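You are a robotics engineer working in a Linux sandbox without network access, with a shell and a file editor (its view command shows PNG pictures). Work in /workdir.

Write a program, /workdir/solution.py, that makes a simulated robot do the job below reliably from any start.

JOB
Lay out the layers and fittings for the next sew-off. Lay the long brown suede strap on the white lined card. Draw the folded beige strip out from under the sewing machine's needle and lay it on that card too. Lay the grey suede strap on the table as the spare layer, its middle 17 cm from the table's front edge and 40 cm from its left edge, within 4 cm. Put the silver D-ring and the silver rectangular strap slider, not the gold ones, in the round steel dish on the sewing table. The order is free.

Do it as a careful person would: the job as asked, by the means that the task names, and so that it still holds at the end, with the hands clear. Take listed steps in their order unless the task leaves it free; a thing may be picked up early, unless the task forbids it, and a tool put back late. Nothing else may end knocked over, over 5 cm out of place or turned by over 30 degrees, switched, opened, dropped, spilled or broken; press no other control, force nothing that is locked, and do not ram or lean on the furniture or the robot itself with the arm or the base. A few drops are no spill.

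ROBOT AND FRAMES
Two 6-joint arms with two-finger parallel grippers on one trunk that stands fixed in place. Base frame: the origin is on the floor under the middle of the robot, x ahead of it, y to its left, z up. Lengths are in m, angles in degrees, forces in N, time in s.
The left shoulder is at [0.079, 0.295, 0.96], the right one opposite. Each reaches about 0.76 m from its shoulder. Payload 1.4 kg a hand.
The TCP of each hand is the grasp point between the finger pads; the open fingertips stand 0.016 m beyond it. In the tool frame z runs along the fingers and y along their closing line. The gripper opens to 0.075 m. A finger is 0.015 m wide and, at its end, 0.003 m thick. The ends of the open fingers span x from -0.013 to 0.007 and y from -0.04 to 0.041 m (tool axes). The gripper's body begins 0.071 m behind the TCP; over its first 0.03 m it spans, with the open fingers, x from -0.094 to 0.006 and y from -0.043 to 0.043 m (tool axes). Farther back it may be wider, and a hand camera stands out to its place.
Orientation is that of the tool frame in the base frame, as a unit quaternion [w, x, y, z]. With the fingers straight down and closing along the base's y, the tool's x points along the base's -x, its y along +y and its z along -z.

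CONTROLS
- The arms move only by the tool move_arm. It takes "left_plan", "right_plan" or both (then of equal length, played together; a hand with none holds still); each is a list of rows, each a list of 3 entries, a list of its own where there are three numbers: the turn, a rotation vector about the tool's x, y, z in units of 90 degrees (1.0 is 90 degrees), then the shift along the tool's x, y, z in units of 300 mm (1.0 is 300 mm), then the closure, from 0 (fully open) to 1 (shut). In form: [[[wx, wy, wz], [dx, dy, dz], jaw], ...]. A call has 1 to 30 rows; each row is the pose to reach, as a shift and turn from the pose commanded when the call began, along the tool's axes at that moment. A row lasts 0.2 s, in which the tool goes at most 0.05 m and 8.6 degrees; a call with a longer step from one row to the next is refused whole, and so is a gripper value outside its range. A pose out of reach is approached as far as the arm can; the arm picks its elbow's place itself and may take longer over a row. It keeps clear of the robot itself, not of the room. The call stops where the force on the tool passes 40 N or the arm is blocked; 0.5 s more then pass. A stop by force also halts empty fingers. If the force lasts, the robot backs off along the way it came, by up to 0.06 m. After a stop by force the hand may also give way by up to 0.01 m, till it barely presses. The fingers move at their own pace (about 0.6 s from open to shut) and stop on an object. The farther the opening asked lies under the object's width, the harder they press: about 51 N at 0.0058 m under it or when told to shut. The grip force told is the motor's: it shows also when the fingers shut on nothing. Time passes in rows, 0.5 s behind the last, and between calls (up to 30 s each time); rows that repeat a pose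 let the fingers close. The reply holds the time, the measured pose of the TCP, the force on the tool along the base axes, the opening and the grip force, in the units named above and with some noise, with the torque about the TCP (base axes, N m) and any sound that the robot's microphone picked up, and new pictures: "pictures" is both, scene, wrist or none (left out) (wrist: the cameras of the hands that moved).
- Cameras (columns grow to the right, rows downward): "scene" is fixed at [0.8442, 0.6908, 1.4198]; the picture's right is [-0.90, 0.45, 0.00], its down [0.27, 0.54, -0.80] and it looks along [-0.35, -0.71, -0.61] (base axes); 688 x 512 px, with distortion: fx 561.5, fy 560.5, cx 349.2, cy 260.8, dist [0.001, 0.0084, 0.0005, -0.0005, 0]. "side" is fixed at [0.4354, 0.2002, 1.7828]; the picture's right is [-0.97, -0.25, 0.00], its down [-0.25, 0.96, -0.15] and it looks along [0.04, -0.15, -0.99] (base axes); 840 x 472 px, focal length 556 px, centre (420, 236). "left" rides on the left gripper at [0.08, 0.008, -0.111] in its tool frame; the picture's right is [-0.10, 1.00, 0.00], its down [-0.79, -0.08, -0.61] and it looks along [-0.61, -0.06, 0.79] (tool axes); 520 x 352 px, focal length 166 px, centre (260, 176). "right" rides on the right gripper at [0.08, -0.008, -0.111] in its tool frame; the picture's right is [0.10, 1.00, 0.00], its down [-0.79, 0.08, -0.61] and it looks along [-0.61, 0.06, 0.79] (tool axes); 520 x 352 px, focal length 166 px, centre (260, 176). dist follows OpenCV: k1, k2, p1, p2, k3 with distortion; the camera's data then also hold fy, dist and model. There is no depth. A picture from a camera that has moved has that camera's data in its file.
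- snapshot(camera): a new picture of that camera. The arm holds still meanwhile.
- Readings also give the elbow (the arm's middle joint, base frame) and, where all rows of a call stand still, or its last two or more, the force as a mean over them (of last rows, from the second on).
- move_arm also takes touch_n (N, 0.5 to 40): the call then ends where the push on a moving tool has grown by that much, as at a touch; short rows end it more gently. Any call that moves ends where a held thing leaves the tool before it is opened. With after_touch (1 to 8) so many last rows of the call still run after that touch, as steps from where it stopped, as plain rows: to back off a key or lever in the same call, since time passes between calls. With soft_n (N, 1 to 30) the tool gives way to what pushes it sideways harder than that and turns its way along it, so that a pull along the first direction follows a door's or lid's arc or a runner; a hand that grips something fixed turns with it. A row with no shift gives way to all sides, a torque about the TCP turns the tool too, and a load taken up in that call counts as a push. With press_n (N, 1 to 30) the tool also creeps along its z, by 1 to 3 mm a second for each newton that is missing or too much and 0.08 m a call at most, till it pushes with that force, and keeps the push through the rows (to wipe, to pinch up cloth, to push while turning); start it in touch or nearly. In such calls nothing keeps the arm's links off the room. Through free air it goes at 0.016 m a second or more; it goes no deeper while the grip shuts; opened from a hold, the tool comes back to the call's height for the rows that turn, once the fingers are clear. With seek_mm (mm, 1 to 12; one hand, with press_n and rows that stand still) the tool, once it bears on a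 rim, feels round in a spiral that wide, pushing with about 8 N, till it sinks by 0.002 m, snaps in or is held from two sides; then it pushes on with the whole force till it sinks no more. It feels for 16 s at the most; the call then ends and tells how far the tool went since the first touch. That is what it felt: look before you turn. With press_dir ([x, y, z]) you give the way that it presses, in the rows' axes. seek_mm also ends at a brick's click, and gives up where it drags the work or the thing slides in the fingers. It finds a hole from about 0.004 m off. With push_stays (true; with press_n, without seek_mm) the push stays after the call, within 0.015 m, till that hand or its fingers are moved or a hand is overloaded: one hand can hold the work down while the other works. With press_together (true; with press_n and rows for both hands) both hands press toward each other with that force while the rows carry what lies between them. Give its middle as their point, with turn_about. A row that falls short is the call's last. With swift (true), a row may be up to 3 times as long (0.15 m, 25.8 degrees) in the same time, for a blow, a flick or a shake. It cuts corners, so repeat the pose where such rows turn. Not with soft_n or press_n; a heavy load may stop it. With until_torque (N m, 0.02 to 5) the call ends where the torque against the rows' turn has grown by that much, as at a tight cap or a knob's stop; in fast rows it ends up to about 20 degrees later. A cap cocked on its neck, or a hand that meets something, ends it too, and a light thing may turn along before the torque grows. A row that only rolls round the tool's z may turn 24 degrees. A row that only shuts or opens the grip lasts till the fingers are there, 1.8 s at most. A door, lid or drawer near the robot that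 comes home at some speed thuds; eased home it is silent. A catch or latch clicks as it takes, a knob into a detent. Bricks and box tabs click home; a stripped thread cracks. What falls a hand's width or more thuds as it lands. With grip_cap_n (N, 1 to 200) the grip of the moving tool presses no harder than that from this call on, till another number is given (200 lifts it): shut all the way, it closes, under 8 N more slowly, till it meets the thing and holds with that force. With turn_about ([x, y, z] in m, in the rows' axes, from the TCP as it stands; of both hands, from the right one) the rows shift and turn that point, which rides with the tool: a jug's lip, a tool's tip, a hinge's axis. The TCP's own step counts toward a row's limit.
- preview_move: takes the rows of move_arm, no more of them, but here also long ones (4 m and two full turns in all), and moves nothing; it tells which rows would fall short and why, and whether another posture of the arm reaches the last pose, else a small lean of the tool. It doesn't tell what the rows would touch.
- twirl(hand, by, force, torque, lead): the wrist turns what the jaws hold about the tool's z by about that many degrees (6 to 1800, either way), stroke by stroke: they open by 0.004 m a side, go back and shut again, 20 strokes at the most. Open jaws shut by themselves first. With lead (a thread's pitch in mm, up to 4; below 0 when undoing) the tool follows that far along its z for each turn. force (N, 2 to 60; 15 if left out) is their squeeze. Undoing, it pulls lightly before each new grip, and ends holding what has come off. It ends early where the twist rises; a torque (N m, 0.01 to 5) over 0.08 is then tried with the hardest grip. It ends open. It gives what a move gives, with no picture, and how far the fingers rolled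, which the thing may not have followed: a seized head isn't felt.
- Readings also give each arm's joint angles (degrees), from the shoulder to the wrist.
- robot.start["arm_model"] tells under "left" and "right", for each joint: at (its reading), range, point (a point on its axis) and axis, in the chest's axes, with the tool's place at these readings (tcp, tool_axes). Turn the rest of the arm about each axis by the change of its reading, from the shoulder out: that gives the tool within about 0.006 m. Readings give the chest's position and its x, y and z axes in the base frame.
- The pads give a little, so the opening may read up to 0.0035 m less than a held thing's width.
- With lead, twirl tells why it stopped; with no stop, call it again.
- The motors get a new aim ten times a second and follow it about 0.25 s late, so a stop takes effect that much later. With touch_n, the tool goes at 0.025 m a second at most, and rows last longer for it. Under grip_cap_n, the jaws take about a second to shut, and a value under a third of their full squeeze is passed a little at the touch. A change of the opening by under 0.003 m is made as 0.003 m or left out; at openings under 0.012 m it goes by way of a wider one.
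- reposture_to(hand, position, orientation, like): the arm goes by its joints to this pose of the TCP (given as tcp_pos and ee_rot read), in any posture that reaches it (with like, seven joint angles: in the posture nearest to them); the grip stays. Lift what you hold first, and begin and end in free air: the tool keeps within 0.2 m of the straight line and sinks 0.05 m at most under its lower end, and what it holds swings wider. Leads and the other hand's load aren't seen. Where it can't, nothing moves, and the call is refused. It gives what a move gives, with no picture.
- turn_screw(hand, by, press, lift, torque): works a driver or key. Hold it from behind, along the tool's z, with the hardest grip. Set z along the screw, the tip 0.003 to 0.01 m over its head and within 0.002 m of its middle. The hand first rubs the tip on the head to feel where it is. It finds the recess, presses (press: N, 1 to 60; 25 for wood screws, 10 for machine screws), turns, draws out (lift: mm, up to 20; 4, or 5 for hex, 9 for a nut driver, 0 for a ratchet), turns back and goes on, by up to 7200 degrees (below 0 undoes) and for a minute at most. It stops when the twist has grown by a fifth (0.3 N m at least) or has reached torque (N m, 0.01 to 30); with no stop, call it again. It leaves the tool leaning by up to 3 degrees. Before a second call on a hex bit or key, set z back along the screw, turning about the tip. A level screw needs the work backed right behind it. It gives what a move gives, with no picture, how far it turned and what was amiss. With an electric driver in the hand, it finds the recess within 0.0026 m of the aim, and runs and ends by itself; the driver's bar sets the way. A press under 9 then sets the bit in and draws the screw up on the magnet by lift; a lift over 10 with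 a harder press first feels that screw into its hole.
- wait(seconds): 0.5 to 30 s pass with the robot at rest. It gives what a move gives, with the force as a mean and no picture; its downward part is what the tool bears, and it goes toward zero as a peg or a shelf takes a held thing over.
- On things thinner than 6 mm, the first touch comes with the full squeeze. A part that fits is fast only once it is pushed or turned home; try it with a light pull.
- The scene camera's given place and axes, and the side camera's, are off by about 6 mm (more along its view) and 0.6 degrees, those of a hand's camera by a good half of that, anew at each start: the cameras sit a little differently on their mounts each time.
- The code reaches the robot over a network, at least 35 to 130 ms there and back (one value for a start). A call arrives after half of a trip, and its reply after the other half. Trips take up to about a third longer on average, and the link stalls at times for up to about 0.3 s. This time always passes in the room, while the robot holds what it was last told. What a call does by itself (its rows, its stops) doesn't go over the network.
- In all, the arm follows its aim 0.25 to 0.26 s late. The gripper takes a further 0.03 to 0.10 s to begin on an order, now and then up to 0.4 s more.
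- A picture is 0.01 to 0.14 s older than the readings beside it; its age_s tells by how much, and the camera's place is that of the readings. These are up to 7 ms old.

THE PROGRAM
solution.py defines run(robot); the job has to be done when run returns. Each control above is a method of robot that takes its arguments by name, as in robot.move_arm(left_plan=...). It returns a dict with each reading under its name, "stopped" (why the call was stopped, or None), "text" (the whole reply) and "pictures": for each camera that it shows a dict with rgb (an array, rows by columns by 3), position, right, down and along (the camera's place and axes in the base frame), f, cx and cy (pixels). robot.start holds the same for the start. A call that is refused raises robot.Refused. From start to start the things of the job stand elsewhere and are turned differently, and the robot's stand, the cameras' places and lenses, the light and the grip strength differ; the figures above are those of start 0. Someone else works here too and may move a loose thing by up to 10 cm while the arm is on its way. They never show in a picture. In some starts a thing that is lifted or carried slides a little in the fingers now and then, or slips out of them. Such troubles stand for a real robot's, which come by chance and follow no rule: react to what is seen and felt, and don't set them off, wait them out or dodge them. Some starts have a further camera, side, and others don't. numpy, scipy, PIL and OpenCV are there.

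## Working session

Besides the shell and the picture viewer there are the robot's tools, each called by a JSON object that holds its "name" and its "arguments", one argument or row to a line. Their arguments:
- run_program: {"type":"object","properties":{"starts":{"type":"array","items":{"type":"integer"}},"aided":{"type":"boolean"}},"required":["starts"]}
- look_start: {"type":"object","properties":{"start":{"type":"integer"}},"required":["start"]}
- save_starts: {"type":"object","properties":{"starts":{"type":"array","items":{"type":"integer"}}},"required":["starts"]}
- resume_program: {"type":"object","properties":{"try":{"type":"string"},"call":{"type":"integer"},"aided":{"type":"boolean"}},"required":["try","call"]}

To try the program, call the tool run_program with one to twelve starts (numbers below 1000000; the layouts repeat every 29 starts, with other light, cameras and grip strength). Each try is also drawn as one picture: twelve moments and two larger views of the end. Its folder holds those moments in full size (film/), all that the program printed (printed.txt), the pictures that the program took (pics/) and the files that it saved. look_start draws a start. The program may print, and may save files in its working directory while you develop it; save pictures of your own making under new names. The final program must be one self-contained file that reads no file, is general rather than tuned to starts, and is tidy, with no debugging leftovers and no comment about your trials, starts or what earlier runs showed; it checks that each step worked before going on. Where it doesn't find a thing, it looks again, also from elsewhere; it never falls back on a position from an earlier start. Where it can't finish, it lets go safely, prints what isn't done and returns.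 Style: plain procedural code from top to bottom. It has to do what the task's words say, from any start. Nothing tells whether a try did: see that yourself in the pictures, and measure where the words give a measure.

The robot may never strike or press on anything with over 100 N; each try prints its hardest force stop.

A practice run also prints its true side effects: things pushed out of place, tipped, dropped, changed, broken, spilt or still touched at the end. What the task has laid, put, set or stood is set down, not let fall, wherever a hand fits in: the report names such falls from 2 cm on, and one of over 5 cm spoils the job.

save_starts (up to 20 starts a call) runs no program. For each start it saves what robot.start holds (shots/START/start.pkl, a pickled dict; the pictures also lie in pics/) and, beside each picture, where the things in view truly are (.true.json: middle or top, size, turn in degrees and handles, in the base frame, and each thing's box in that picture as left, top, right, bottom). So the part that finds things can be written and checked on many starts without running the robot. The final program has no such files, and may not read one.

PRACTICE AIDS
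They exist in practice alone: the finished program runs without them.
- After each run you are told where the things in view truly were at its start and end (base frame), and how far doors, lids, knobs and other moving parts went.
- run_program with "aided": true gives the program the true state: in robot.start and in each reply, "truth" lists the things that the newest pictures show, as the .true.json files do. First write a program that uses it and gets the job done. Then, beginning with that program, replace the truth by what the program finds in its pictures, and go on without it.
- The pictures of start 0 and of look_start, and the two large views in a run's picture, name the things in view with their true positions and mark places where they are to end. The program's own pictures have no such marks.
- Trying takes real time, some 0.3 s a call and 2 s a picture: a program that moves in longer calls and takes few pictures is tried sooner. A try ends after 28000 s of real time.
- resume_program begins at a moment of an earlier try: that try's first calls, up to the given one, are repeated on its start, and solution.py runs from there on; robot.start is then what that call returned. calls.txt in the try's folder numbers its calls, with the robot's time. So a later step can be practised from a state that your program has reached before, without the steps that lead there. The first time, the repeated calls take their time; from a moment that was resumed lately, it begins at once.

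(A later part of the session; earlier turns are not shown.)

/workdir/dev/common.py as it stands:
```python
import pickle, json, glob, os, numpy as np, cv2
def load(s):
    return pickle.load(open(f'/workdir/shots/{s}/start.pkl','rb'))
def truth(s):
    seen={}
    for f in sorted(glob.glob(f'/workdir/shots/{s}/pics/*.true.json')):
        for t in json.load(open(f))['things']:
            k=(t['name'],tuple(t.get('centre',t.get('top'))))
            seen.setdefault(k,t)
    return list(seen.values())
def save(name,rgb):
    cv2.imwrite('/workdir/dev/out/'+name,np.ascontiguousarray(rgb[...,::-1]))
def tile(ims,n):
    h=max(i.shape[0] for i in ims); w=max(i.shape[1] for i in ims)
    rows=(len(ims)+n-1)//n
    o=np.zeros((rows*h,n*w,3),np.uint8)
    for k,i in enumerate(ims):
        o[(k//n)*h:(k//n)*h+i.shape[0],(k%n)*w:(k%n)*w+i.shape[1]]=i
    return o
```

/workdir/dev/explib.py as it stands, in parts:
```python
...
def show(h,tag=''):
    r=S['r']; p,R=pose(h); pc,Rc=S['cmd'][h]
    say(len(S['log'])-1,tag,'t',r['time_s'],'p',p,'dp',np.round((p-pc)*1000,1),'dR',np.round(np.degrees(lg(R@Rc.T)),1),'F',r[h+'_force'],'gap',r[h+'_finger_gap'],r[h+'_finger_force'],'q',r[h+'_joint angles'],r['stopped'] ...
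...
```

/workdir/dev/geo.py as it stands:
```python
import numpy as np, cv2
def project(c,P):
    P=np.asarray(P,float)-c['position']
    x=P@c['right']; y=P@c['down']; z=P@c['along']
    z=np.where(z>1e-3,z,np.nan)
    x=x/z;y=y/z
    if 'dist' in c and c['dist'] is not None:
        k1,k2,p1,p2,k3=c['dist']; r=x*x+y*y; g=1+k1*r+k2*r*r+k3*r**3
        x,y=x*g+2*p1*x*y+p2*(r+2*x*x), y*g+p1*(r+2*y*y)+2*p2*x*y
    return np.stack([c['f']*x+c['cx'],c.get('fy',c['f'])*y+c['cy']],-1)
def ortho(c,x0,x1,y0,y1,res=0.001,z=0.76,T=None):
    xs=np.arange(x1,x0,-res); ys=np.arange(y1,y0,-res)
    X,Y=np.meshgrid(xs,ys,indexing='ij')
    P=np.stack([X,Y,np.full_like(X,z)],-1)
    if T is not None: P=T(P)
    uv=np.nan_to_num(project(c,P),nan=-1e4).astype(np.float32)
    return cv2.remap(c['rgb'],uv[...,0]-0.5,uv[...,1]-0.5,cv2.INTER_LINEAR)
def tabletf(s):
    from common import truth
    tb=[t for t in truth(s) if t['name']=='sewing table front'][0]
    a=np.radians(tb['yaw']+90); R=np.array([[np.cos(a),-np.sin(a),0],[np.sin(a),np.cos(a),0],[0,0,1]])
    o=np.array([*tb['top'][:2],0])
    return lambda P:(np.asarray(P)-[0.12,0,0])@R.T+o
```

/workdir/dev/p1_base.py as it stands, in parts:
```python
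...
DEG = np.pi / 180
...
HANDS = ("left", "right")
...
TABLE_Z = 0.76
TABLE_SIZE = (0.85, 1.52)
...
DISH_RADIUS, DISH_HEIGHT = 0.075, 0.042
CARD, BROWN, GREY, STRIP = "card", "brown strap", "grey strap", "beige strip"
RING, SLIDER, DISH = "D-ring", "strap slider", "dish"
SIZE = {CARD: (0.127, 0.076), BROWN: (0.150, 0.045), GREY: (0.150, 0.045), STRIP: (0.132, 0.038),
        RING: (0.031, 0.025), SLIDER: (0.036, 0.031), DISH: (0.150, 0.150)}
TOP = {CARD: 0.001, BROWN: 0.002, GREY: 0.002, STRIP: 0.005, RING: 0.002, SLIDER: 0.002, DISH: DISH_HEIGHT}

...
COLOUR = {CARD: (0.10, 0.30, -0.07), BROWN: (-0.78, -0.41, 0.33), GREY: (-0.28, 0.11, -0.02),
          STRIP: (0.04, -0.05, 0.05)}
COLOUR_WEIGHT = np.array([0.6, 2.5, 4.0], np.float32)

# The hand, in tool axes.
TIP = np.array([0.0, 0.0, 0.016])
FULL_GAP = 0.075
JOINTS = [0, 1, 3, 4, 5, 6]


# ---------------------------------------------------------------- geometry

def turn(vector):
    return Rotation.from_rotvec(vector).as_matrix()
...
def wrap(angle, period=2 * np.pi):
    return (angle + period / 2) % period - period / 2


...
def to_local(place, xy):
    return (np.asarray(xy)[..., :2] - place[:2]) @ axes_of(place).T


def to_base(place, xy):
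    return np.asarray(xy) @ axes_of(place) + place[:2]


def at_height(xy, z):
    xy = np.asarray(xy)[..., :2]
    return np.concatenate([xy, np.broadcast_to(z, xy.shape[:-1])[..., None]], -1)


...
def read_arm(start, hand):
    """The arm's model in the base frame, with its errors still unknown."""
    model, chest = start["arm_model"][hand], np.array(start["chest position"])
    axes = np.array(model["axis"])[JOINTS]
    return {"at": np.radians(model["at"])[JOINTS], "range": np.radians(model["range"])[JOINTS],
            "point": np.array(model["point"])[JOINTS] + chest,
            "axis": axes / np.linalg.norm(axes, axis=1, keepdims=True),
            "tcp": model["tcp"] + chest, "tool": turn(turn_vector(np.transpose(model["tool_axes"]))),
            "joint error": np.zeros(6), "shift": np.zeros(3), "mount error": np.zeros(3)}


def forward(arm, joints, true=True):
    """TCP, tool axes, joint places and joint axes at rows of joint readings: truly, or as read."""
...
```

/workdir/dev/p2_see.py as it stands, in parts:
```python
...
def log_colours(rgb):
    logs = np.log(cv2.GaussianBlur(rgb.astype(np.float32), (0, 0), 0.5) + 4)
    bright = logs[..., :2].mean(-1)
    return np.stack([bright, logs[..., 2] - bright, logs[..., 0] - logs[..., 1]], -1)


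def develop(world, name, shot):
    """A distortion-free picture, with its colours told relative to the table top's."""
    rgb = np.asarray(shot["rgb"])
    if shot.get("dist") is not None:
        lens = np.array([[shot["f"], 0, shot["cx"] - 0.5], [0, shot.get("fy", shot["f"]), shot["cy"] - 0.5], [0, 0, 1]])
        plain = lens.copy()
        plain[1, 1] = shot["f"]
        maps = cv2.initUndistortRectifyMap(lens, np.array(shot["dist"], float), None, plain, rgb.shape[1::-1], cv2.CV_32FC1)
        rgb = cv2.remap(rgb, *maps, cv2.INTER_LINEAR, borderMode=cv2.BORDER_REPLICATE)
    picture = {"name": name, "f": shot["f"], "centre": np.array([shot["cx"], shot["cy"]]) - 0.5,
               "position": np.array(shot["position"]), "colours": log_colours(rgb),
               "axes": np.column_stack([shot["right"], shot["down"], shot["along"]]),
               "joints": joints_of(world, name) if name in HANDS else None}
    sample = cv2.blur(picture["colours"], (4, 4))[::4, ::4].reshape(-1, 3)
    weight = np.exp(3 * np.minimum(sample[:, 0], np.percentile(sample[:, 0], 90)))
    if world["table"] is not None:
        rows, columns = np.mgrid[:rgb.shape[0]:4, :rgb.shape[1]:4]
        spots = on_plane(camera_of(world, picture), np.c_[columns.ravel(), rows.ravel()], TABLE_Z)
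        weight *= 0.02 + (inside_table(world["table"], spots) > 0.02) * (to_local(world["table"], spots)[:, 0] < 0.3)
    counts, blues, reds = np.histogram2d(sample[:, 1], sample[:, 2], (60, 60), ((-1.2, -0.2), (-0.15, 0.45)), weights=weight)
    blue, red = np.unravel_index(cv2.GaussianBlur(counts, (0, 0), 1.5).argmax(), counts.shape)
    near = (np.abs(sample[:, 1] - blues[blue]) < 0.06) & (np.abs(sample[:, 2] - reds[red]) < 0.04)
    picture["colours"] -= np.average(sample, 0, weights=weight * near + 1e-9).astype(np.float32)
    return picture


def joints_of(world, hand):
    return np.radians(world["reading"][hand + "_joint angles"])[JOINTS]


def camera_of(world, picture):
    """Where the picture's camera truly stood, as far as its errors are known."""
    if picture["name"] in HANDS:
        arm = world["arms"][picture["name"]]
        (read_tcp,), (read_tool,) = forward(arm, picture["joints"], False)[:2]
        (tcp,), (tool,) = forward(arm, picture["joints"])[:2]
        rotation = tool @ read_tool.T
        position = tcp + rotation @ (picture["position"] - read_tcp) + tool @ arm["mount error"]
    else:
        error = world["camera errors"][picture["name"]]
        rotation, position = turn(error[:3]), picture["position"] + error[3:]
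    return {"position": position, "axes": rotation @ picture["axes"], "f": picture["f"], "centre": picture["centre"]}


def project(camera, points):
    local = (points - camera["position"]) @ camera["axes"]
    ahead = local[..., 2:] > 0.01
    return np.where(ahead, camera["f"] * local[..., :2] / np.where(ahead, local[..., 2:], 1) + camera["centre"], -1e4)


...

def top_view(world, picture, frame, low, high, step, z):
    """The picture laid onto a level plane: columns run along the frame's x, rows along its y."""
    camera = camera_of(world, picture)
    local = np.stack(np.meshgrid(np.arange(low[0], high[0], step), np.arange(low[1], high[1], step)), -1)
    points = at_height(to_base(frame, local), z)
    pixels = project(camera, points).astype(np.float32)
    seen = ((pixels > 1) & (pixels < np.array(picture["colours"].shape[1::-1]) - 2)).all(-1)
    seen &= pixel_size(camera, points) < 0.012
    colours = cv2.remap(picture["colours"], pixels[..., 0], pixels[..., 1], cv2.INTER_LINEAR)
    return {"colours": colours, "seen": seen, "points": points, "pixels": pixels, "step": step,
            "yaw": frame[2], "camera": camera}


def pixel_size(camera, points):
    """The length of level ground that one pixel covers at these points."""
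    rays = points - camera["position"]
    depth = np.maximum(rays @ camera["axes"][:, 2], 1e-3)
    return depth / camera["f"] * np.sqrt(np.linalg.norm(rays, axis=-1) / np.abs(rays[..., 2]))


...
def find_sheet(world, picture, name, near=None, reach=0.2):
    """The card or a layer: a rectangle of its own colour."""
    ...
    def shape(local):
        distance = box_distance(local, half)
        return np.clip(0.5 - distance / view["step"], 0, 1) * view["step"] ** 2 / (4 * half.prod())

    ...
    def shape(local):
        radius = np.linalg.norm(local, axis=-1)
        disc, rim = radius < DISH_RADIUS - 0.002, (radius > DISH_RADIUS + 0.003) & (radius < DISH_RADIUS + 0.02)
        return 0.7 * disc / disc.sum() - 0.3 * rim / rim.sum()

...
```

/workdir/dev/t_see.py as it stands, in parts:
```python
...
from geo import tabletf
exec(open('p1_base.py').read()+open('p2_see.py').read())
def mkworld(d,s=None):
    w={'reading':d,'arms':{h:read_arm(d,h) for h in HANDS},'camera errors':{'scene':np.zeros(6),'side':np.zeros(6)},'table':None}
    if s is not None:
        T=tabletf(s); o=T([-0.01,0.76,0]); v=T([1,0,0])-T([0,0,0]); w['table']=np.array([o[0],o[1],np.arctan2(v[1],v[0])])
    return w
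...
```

View /workdir/dev/out/a.png

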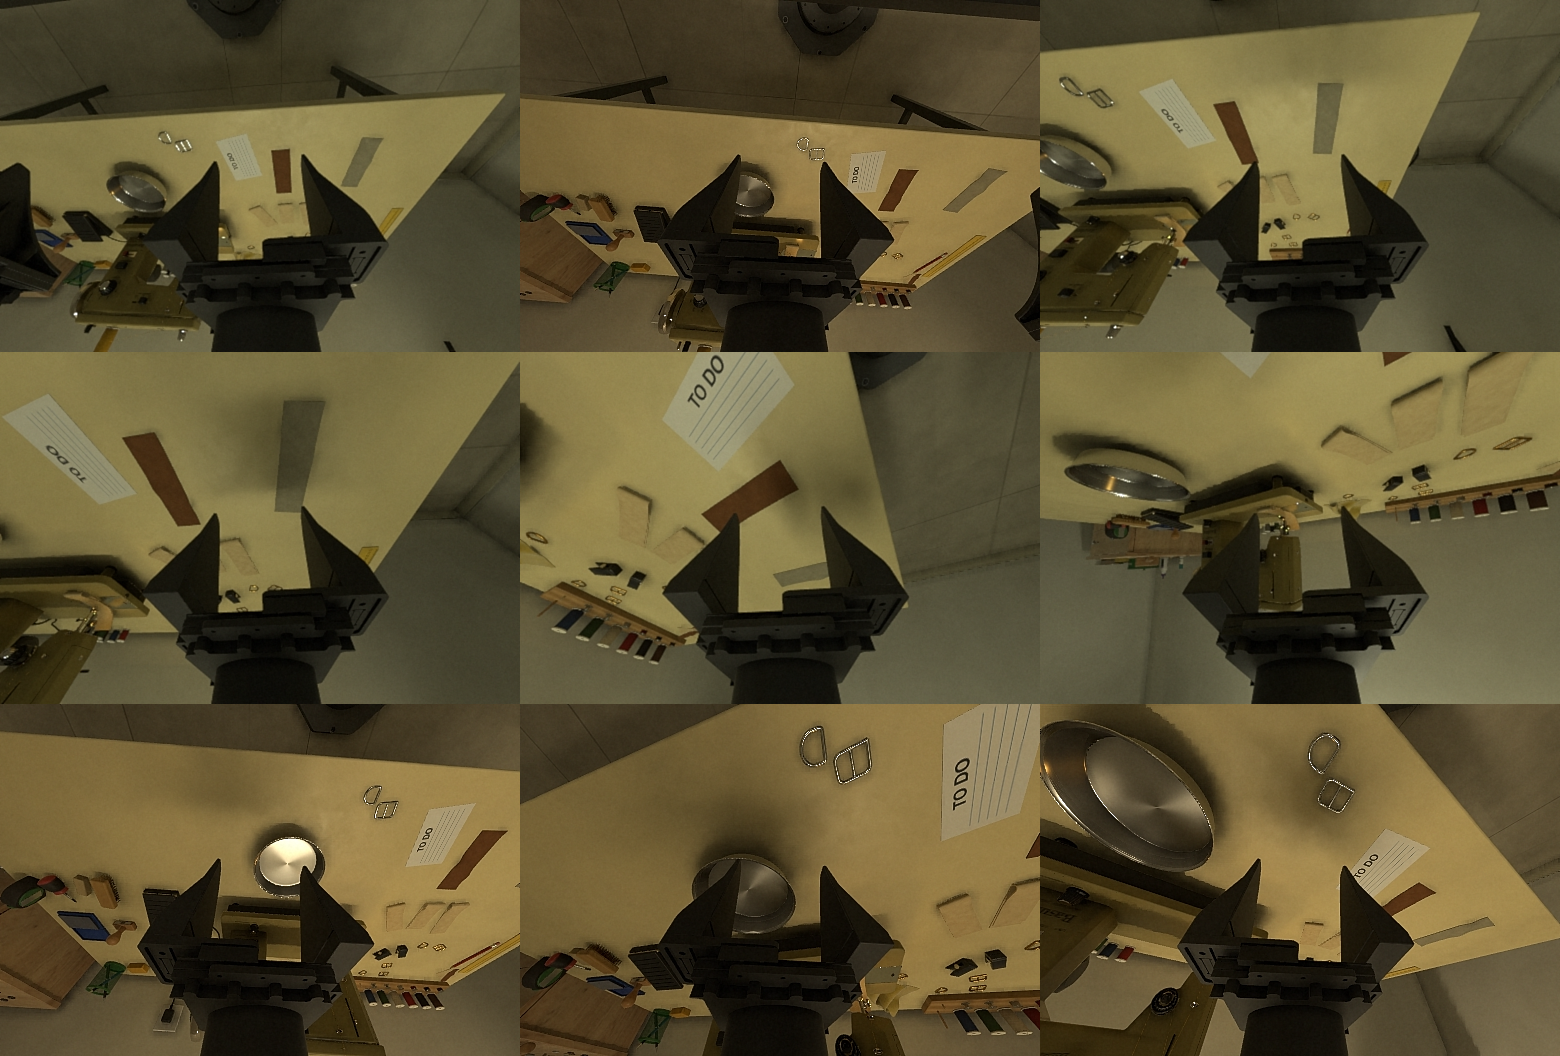

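```bash
cd /workdir/dev; cat > tips.py <<'E'
from t_see import *
ims=[];R={'left':[],'right':[]}
for s in range(40):
    d=load(s); w=mkworld(d,s)
    for h in HANDS:
        sh=d['pictures'][h]; p=develop(w,h,sh); cam=camera_of(w,p)
        (tcp,),(tool,)=forward(w['arms'][h],p['joints'])[:2]
        q=d[h+'_ee_rot']; tool2=Rotation.from_quat([*q[1:],q[0]]).as_matrix(); tcp2=np.array(d[h+'_tcp_pos'])
        out=[]
        for side in (-1,1):
            px=project(cam,tcp2+tool2@[0.007,side*0.039,0.016]); c,r=np.round(px).astype(int)
            win=np.exp(p['colours'][r-14:r+15,c-14:c+15,0]); big=cv2.resize(win,None,fx=4,fy=4,interpolation=cv2.INTER_CUBIC)
            dark=(big<0.55).astype(np.uint8); n,lab=cv2.connectedComponents(dark)
            l=lab[-1][big[-1].argmin()]; rr,cc=np.nonzero(lab==l)
            if rr.min()<4 or np.median(big[:20])<0.75: continue
            top=rr<rr.min()+6; pix=np.array([(cc[top].mean()+0.5)/4-0.5+c-14,(rr.min()+0.5)/4-0.5+r-14])
            ray=cam['axes']@np.r_[(pix-cam['centre'])/cam['f'],1]; o=tool2.T@(cam['position']-tcp2); ray=tool2.T@ray
            out.append((o+ray*(0.016-o[2])/ray[2])[:2]*1000)
            if s<8: ims.append(cv2.resize(sh['rgb'][r-14:r+15,c-14:c+15],None,fx=6,fy=6,interpolation=cv2.INTER_NEAREST))
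        if len(out)==2: R[h].append(np.ravel(out))
        if s<3: print(h,sh['f'],sh['cx'],sh['cy'],sh.get('dist'),d[h+'_finger_gap'])
for h in R:
    a=np.array(R[h]); print(h,len(a),a.mean(0).round(1),a.std(0).round(1),(a[:,3]-a[:,1]).std(),(a[:,2]-a[:,0]).std())
save('a.png',tile(ims,8))
E
python3 tips.py
```

```text
left 166.5 260.0 176.0 None 0.075
right 166.5 260.0 176.0 None 0.075
left 166.5 260.0 176.0 None 0.0749
right 166.5 260.0 176.0 None 0.0749
left 166.5 260.0 176.0 None 0.0749
right 166.5 260.0 176.0 None 0.0749
left 36 [  5.5 -38.7   6.   40.8] [3.2 2.4 3.2 3.3] 3.027873017983913 1.9836106361245083
right 27 [  6.7 -41.5   4.3  40. ] [4.6 4.8 2.2 2.1] 5.096463499353343 4.391370026344559
```

View /workdir/dev/out/a.png

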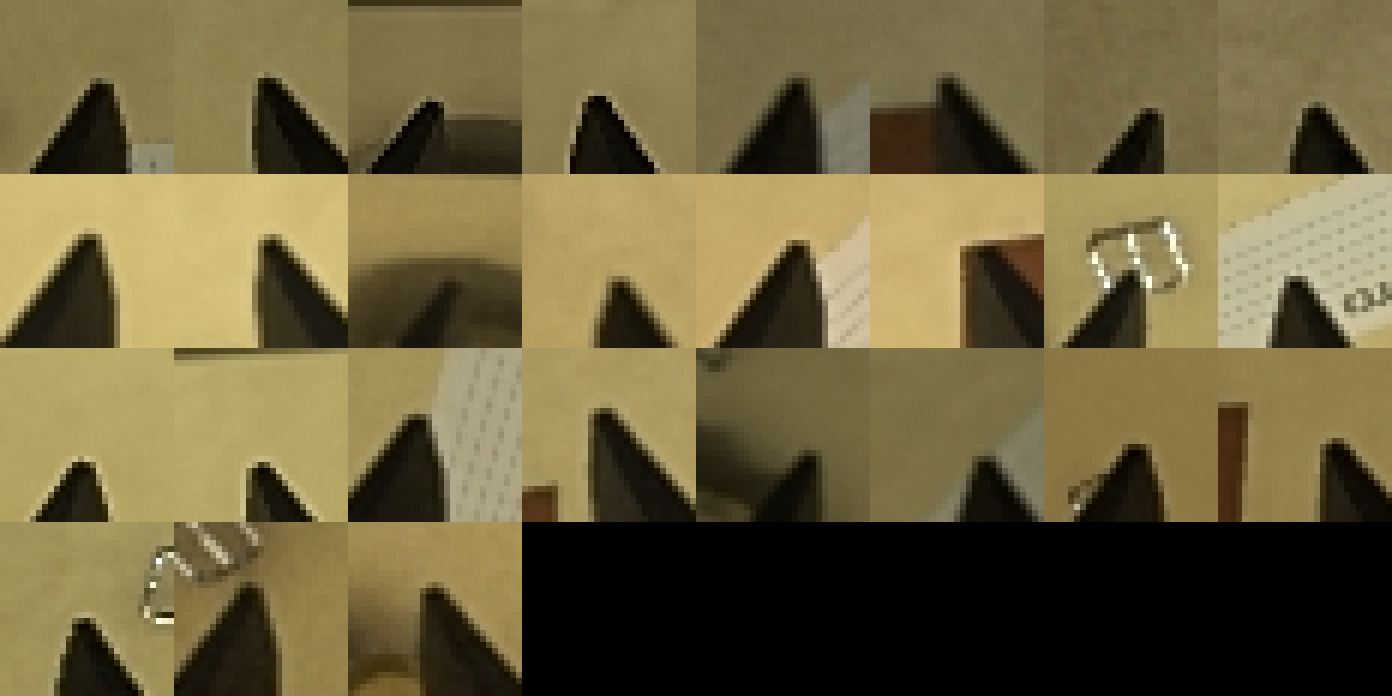

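```bash
cd /workdir/dev; python3 - <<'E'
from t_see import *
d=load(0); a=read_arm(d,'left'); np.set_printoptions(precision=3,suppress=True)
w=mkworld(d,0); q=joints_of(w,'left'); tcp,tool,pts,ax=forward(a,q)
print(tcp,'\n',pts[0],'\n',ax[0],'\n',(pts[0]-tcp)@tool[0]); print(np.degrees(a['range']))
a=read_arm(d,'right'); print(np.degrees(a['range']),a['axis'])
E
cat >> p1_base.py <<'E'

def body_spheres(arm, joints, gap=FULL_GAP):
    """Balls that cover the hand and the arm's links, at rows of joint readings: centres and radii."""
    tcp, tool, points, axes = forward(arm, joints)
    half = np.vstack([FINGER_BALLS + [0, gap / 2, 0, 0], HAND_BALLS])
    balls = np.vstack([half, half * [1, -1, 1, 1]])
    hand = tcp[:, None] + balls[:, :3] @ tool.transpose(0, 2, 1)
    share = np.linspace(0, 1, 6)[:, None, None]
    links = [(points[:, j] * (1 - share) + points[:, j + 1] * share).transpose(1, 0, 2) for j in (1, 2)]
    wrist = points[:, 4, None] + axes[:, 4, None] * np.array([[0.0], [0.06]])
    centres = np.concatenate([hand, *links, wrist], 1)
    return centres, np.append(balls[:, 3], np.full(14, 0.045))
E
python3 - <<'E'
import re
s=open('/workdir/dev/p1_base.py').read()
s=s.replace('''JOINTS = [0, 1, 3, 4, 5, 6]
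''','''JOINTS = [0, 1, 3, 4, 5, 6]
FINGER_BALLS = np.array([[-0.003, 0.003, 0.008, 0.009], [-0.007, 0.008, -0.012, 0.015], [-0.015, 0.012, -0.035, 0.021],
                         [-0.005, 0.02, -0.057, 0.018], [-0.042, 0.02, -0.058, 0.02], [-0.08, 0.02, -0.058, 0.018]])
HAND_BALLS = np.array([[-0.015, 0.022, -0.083, 0.026], [-0.073, 0.022, -0.083, 0.026], [-0.044, 0.005, -0.125, 0.034],
                       [0.03, 0.005, -0.125, 0.022], [0.092, 0.008, -0.122, 0.026]])
''')
open('/workdir/dev/p1_base.py','w').write(s)
E
cat > t_body.py <<'E'
from t_see import *
ims=[]
for s in (0,7):
  d=load(s); w=mkworld(d,s)
  for cam in ('scene','side'):
    p=develop(w,cam,d['pictures'][cam]); c=camera_of(w,p); im=np.clip(d['pictures'][cam]['rgb']*1.6,0,255).astype(np.uint8)
    for h in HANDS:
        C,r=body_spheres(w['arms'][h],joints_of(w,h))
        for x,rr in zip(C[0],r):
            px=project(c,x); cv2.circle(im,tuple(int(v) for v in px),int(rr*c['f']/((x-c['position'])@c['axes'][:,2])),(0,255,0),1)
    ims.append(im)
save('a.png',tile(ims,2))
E
python3 t_body.py
```

```text
[[0.333 0.211 0.994]] 
 [[0.06  0.3   0.919]
 [0.079 0.294 0.96 ]
 [0.134 0.279 1.218]
 [0.377 0.212 1.234]
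 [0.415 0.202 1.16 ]
 [0.377 0.212 1.125]] 
 [[ 0.     0.    -1.   ]
 [ 0.267  0.964  0.   ]
 [ 0.267  0.964  0.   ]
 [ 0.267  0.964  0.   ]
 [ 0.964 -0.267  0.002]
 [-0.001  0.004  1.   ]] 
 [[ 0.273  0.089  0.074]
 [ 0.253  0.083  0.033]
 [ 0.199  0.067 -0.225]
 [-0.044 -0.    -0.24 ]
 [-0.082 -0.011 -0.166]
 [-0.044  0.    -0.131]]
[[-148.  173.]
 [ -88.  118.]
 [   2.  175.]
 [ -88.   88.]
 [   2.  178.]
 [-118.  118.]]
[[-148.  173.]
 [ -88.  118.]
 [   2.  175.]
 [ -88.   88.]
 [   2.  178.]
 [-118.  118.]] [[ 0.     0.     1.   ]
 [-0.683  0.731  0.   ]
 [-0.683  0.731  0.   ]
 [-0.683  0.731  0.   ]
 [-0.731 -0.683 -0.001]
 [ 0.003 -0.003 -1.   ]]
```

View /workdir/dev/out/a.png

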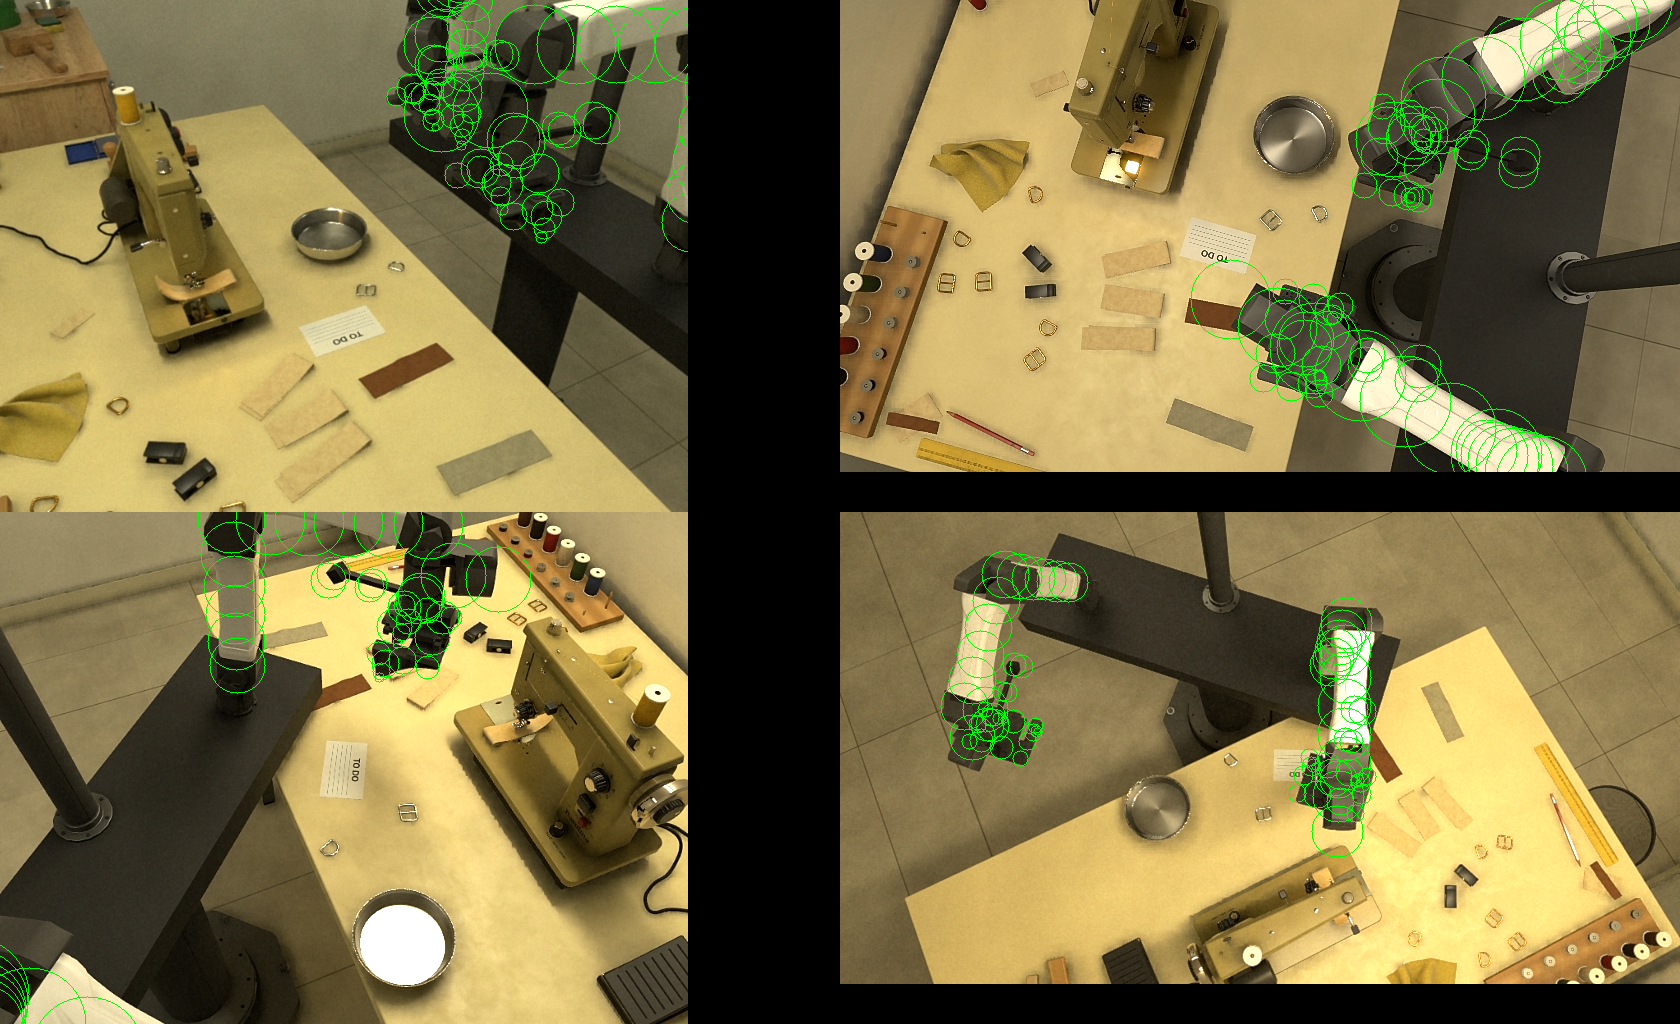

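```bash
cd /workdir/dev; python3 - <<'E'
s=open('p1_base.py').read()
s=s.replace('''    wrist = points[:, 4, None] + axes[:, 4, None] * np.array([[0.0], [0.06]])
    centres = np.concatenate([hand, *links, wrist], 1)
    return centres, np.append(balls[:, 3], np.full(14, 0.045))''','''    wrist = points[:, 4, None] + axes[:, 4, None] * arm["axis"][0, 2] * np.array([[0.03], [-0.02]])
    centres = np.concatenate([hand, wrist, *links], 1)
    return centres, np.concatenate([balls[:, 3], [0.04] * 2, [0.045] * 12])''')
s=s.replace('''RING, SLIDER, DISH = "D-ring", "strap slider", "dish"''','''RING, SLIDER, DISH, TABLE = "D-ring", "strap slider", "dish", "table"''')
s=s.replace('''TOP = {CARD: 0.001, BROWN: 0.002, GREY: 0.002, STRIP: 0.005, RING: 0.002, SLIDER: 0.002, DISH: DISH_HEIGHT}''','''TOP = {CARD: 0.001, BROWN: 0.002, GREY: 0.002, STRIP: 0.005, RING: 0.002, SLIDER: 0.002, DISH: DISH_HEIGHT, TABLE: 0}''')
s=s.replace('''          STRIP: (0.04, -0.05, 0.05)}''','''          STRIP: (0.04, -0.05, 0.05), TABLE: (0.7, -0.15, 0.02)}''')
s=s.replace('''# The hand, in tool axes.
''','''# The shelf that carries the arms (middle, half size), and the hand in tool axes.
SHELF = np.array([[0.028, 0.0, 0.83], [0.128, 0.43, 0.032]])
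TIP_CORNERS = np.array([[0.0055, -0.0395, 0.016], [0.0055, 0.0395, 0.016]])
''')
open('p1_base.py','w').write(s)
s=open('p2_see.py').read()
s=s.replace('world["table"]','world[TABLE]')
s=s.replace('''    picture = {"name": name, "f": shot["f"], "centre": np.array([shot["cx"], shot["cy"]]) - 0.5,
               "position": np.array(shot["position"]), "colours": log_colours(rgb),
               "axes": np.column_stack([shot["right"], shot["down"], shot["along"]]),
               "joints": joints_of(world, name) if name in HANDS else None}
''','''    picture = {"name": name, "f": shot["f"], "centre": np.array([shot["cx"], shot["cy"]]) - 0.5,
               "position": np.array(shot["position"]), "colours": log_colours(rgb),
               "axes": np.column_stack([shot["right"], shot["down"], shot["along"]])}
    if name in HANDS:
        tcp, tool = read_pose(world, name)
        picture.update(position=(picture["position"] - tcp) @ tool, axes=tool.T @ picture["axes"], joints=joints_of(world, name))
    picture["free"] = free_pixels(world, picture)
''')
s=s.replace('''    if world[TABLE] is not None:''','''    weight *= picture["free"][::4, ::4].ravel()
    if TABLE in world:''')
s=s.replace('''def camera_of(world, picture):''','''def read_pose(world, hand):
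    w, x, y, z = world["reading"][hand + "_ee_rot"]
    return np.array(world["reading"][hand + "_tcp_pos"]), Rotation.from_quat([x, y, z, w]).as_matrix()


def free_pixels(world, picture):
    """0 where the robot itself stands in the picture, else 1."""
    camera, free = camera_of(world, picture), np.ones(picture["colours"].shape[:2], np.uint8)
    for hand in HANDS:
        (centres,), radii = body_spheres(world["arms"][hand], joints_of(world, hand), world["reading"][hand + "_finger_gap"])
        for (x, y), depth, radius in zip(project(camera, centres), (centres - camera["position"]) @ camera["axes"][:, 2], radii):
            if depth > 1.5 * radius:
                cv2.circle(free, (int(x), int(y)), int(3 + camera["f"] * radius / depth), 0, -1)
    grid = np.stack(np.meshgrid([-1, 1], np.linspace(-1, 1, 15), [-1, 1]), -1).reshape(-1, 3)
    corners = project(camera, SHELF[0] + grid * (SHELF[1] + 0.01))
    corners = corners[corners[:, 0] > -5000].astype(np.int32)
    if len(corners):
        cv2.fillConvexPoly(free, cv2.convexHull(corners), 0)
    return free


def camera_of(world, picture):''')
s=s.replace('''        (read_tcp,), (read_tool,) = forward(arm, picture["joints"], False)[:2]
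        (tcp,), (tool,) = forward(arm, picture["joints"])[:2]
        rotation = tool @ read_tool.T
        position = tcp + rotation @ (picture["position"] - read_tcp) + tool @ arm["mount error"]
''','''        (tcp,), (rotation,) = forward(arm, picture["joints"])[:2]
        position = tcp + rotation @ (picture["position"] + arm["mount error"])
''')
s=s.replace('''    seen = ((pixels > 1) & (pixels < np.array(picture["colours"].shape[1::-1]) - 2)).all(-1)
    seen &= pixel_size(camera, points) < 0.012
    colours = cv2.remap(picture["colours"], pixels[..., 0], pixels[..., 1], cv2.INTER_LINEAR)
    return''','''    colours, seen = sample_at(picture, pixels)
    seen &= pixel_size(camera, points) < 0.012
    return''')
s=s.replace('''    pixels = project(camera, points).astype(np.float32)
''','''    pixels = project(camera, points)
''')
s=s.replace('''def top_view(''','''def sample_at(picture, pixels):
    """The colours at a grid of pixels, and whether each lies in the picture and clear of the robot."""
    pixels = np.clip(pixels, -1e4, 1e4).astype(np.float32)
    colours = cv2.remap(picture["colours"], pixels, None, cv2.INTER_LINEAR, borderMode=cv2.BORDER_REPLICATE)
    return colours, cv2.remap(picture["free"], pixels, None, cv2.INTER_NEAREST) > 0


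def top_view(''',1)
open('p2_see.py','w').write(s)
s=open('t_see.py').read()
s=s.replace(",'table':None}","}").replace("exec(open('p1_base.py').read()+open('p2_see.py').read())","for _f in ('p1_base.py','p2_see.py','p3_cal.py'): exec(compile(open('/workdir/dev/'+_f).read(),_f,'exec'))")
open('t_see.py','w').write(s)
E
cat > p3_cal.py <<'E'
# ---------------------------------------------------------------- the table, and the errors of arms and cameras

def is_bare(colours):
    return ((colours > (-0.5, -0.12, -0.06)) & (colours < (0.4, 0.1, 0.06))).all(-1)


def find_table(world, pictures):
    """The table's rough place: the rectangle of its size that holds most of its colour."""
    step, best = 0.01, (-np.inf, None)
    cells = tuple(int(side / step) for side in TABLE_SIZE)
    for yaw in np.arange(-80, 81, 2.5) * DEG:
        evidence = 0
        for picture in pictures:
            view = top_view(world, picture, np.array([0, 0, yaw]), (-0.1, -1.5), (1.6, 1.5), step, TABLE_Z)
            sharpness = np.minimum(1, 0.003 / pixel_size(view["camera"], view["points"]))
            evidence = evidence + (1.6 * is_bare(view["colours"]) - 0.6) * view["seen"] * sharpness
        sums = cv2.boxFilter(evidence, -1, cells, anchor=(0, cells[1] - 1), normalize=False, borderType=cv2.BORDER_CONSTANT)
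        cell = np.unravel_index(sums[:, :80].argmax(), sums[:, :80].shape)
        if sums[cell] > best[0]:
            best = sums[cell], np.append(view["points"][cell][:2], yaw)
    return best[1]


def outline(name):
    """Spots along a sheet's edges, or the table's front and left edge, and the inward normals there."""
    if name == TABLE:
        corners, spacing = np.array([[0.6, 0], [0, 0], [0, -1.2]]), 0.025
    else:
        corners, spacing = np.array(SIZE[name]) / 2 * [[1, 1], [-1, 1], [-1, -1], [1, -1], [1, 1]], 0.008
    spots, normals = [], []
    for start, end in zip(corners, corners[1:]):
        length = np.linalg.norm(end - start)
        along = (end - start) / length
        for distance in np.arange(0.8 * spacing, length - spacing / 2, spacing):
            spots.append(start + distance * along)
            normals.append([-along[1], along[0]])
    return np.array(spots), np.array(normals)


def sight_edges(world, picture, name, place, search):
    """The pixels at which a thing's edges show, within so many pixels of where they are expected."""
    camera, (spots, normals) = camera_of(world, picture), outline(name)
    pixels, inner, beside = (project(camera, at_height(to_base(place, spots + nudge), TABLE_Z + TOP[name]))
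                             for nudge in (0, 0.001 * normals, 0.001 * normals[:, ::-1]))
    across = (beside - pixels)[:, ::-1] * [1, -1]
    across *= (np.sign((across * (inner - pixels)).sum(1)) / (np.linalg.norm(across, axis=1) + 1e-9))[:, None]
    offsets = np.arange(-search - 2, search + 2.1, 0.5)
    colours, seen = sample_at(picture, pixels[:, None] + offsets[:, None] * across[:, None])
    wanted = COLOUR[name] * COLOUR_WEIGHT
    step = (colours[:, 8:] - colours[:, :-8]) * COLOUR_WEIGHT / np.linalg.norm(wanted)
    share = step @ wanted / np.linalg.norm(wanted)
    good = seen[:, 8:] & seen[:, :-8] & (share > 0.45) & (np.linalg.norm(step, axis=-1) < 1.2 * share)
    good &= is_bare(colours[:, 8:]) if name == TABLE else is_bare(colours[:, :-8]) & (share < 1.6)
    slope = (colours[:, 5:-3] - colours[:, 3:-5]) * COLOUR_WEIGHT @ wanted * good
    peak = np.clip(slope.argmax(1), 1, slope.shape[1] - 2)
    before, top, after = (slope[np.arange(len(peak)), peak + k] for k in (-1, 0, 1))
    offset = offsets[4 + peak] + np.clip(0.25 * (before - after) / np.minimum(before - 2 * top + after, -1e-9), -0.25, 0.25)
    found = (before > 0) & (top > 0) & (after > 0)
    return {"name": name, "spots": spots[found], "across": across[found], "pixels": (pixels + offset[:, None] * across)[found]}


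def adjust(world, pictures, sightings, tolerance):
    """Fit the errors of arms and cameras, and the places of table and sheets, to the sighted edges."""
    unknowns = [(world[name], np.array([1.0, 1.0, 3.0])) for name in (TABLE, CARD, BROWN, GREY) if name in world]
    free = 3 * len(unknowns)
    for arm in world["arms"].values():
        unknowns += [(arm["joint error"], np.full(6, 0.05)), (arm["shift"], np.full(3, 0.025))]
    unknowns += [(error, np.repeat([0.01, 0.008], 3)) for error in world["camera errors"].values()]
    spread = np.concatenate([scale for _, scale in unknowns])

    def misses(values):
        for (target, _), part in zip(unknowns, np.split(values, np.cumsum([len(scale) for _, scale in unknowns]))):
            target[:] = part
        parts = []
        for picture, edges in zip(pictures, sightings):
            camera = camera_of(world, picture)
            for edge in edges:
                points = at_height(to_base(world[edge["name"]], edge["spots"]), TABLE_Z + TOP[edge["name"]])
                parts.append(((project(camera, points) - edge["pixels"]) * edge["across"]).sum(1))
        return np.concatenate(parts)

    values = np.concatenate([target for target, _ in unknowns])
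    prior = np.diag(1 / spread ** 2)
    for scale in tolerance * np.array([4, 2, 1, 1]):
        miss = misses(values)
        jacobian = np.array([misses(values + nudge) - miss for nudge in 1e-6 * np.eye(len(values))]) / 1e-6
        weight = 0.15 / (1 + (miss / scale) ** 2)
        pull = prior[:, free:] @ values[free:]
        values = values - np.linalg.solve(jacobian * weight @ jacobian.T + prior, jacobian @ (weight * miss) + pull)
    return float(np.median(np.abs(misses(values))))


def measure_mount(arm, pictures):
    """How far the hand camera sits from its given place, from where the open fingertips show."""
    brightest = np.max([np.exp(picture["colours"][..., 0]) for picture in pictures], 0)
    camera = dict(pictures[0])
    rows, targets = [0.2 * np.eye(3)], [np.zeros(3)]
    for corner in TIP_CORNERS:
        low = project(camera, corner).astype(int) - 14
        window = cv2.resize(brightest[low[1]:low[1] + 29, low[0]:low[0] + 29], None, fx=4, fy=4, interpolation=cv2.INTER_CUBIC)
        _, labels = cv2.connectedComponents((window < 0.55 * np.median(window[:20])).astype(np.uint8))
        row, column = np.nonzero(labels == labels[-1, window[-1].argmin()])
        if row.min() > 4:
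            pixel = low + (np.array([column[row < row.min() + 6].mean(), row.min()]) + 0.5) / 4 - 0.5
            ray = camera["axes"] @ np.append((pixel - camera["centre"]) / camera["f"], 1)
            rows.append(np.eye(3) - np.outer(ray, ray) / (ray @ ray))
            targets.append(rows[-1] @ (corner - camera["position"]))
    arm["mount error"] = np.linalg.lstsq(np.vstack(rows), np.concatenate(targets), rcond=None)[0]


def calibrate(world, pictures):
    """Learn the errors of arms and cameras from pictures of the table's edges, the card and the straps."""
    for hand in HANDS:
        measure_mount(world["arms"][hand], [picture for picture in pictures if picture["name"] == hand])
    found = [{name: find_sheet(world, picture, name) for name in (CARD, BROWN, GREY)} for picture in pictures]
    for name in (CARD, BROWN, GREY):
        best = max((finds[name] for finds in found), key=lambda find: find["score"])
        if best["score"] > 0.4:
            world[name] = best["place"].copy()
    sightings = []
    for picture, finds in zip(pictures, found):
        sightings.append([sight_edges(world, picture, TABLE, world[TABLE], 22)])
        for name, find in finds.items():
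            if find["score"] > 0.4 and np.linalg.norm(find["place"][:2] - world[name][:2]) < 0.09:
                place = np.append(find["place"][:2], world[name][2] + wrap(find["place"][2] - world[name][2], np.pi))
                sightings[-1].append(sight_edges(world, picture, name, place, 6))
    adjust(world, pictures, sightings, 3.0)
    for search in (7, 3):
        sightings = [[sight_edges(world, picture, name, world[name], search) for name in (TABLE, CARD, BROWN, GREY) if name in world]
                     for picture in pictures]
        miss = adjust(world, pictures, sightings, search / 5)
    return miss


E
cat > t_table.py <<'E'
from t_see import *
for s in range(int(sys.argv[1]),int(sys.argv[2])):
    d=load(s); w=mkworld(d); T=mkworld(d,s)['table']; t0=time.time()
    ps=[develop(w,c,d['pictures'][c]) for c in sys.argv[3:]]
    t=find_table(w,ps); print(s,(to_local(T,t)*1000).round(),round((t[2]-T[2])/DEG,1),'%.1f'%(time.time()-t0),end=' | ')
E
python3 t_table.py 0 20 scene left right
```

```text
0 [-26.  -6.] 2.5 1.7 | 1 [37. -5.] -2.5 1.7 | 2 [-0. 10.] 0.0 1.7 | 3 [-0. 10.] 0.0 1.7 | 4 [-0. 10.] 0.0 1.8 | 5 [-0. 10.] 0.0 1.7 | 6 [-0. 50.] 0.0 1.7 | 7 [373. 722.] -30.0 1.7 | 8 [10.  0.] 0.0 1.7 | 9 [-10. -20.] 0.0 1.7 | 10 [-0. 60.] 0.0 1.9 | 11 [ -0. -20.] 0.0 1.8 | 12 [10. 10.] 0.0 1.9 | 13 [-10.  10.] 0.0 1.8 | 14 [-27.   6.] 2.5 1.7 | 15 [ 10. -10.] 0.0 1.7 | 16 [ -0. -30.] 0.0 1.8 | 17 [-0. 20.] 0.0 1.7 | 18 [10. 30.] 0.0 1.7 | 19 [ 34. 105.] -2.5 1.7 | 
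```

```bash
cd /workdir/dev; python3 - <<'E'
from t_see import *
ims=[]
for s in (7,36,19):
    d=load(s); w=mkworld(d)
    for c in ('scene','left','right'):
        p=develop(w,c,d['pictures'][c]); im=d['pictures'][c]['rgb'].copy()
        im[is_bare(p['colours']),2]=200; im[p['free']==0]//=3; im[p['free']==0,0]+=60
        ims.append(cv2.resize(im,(520,352)))
save('a.png',tile(ims,3))
E
```

```text
(no output)
```

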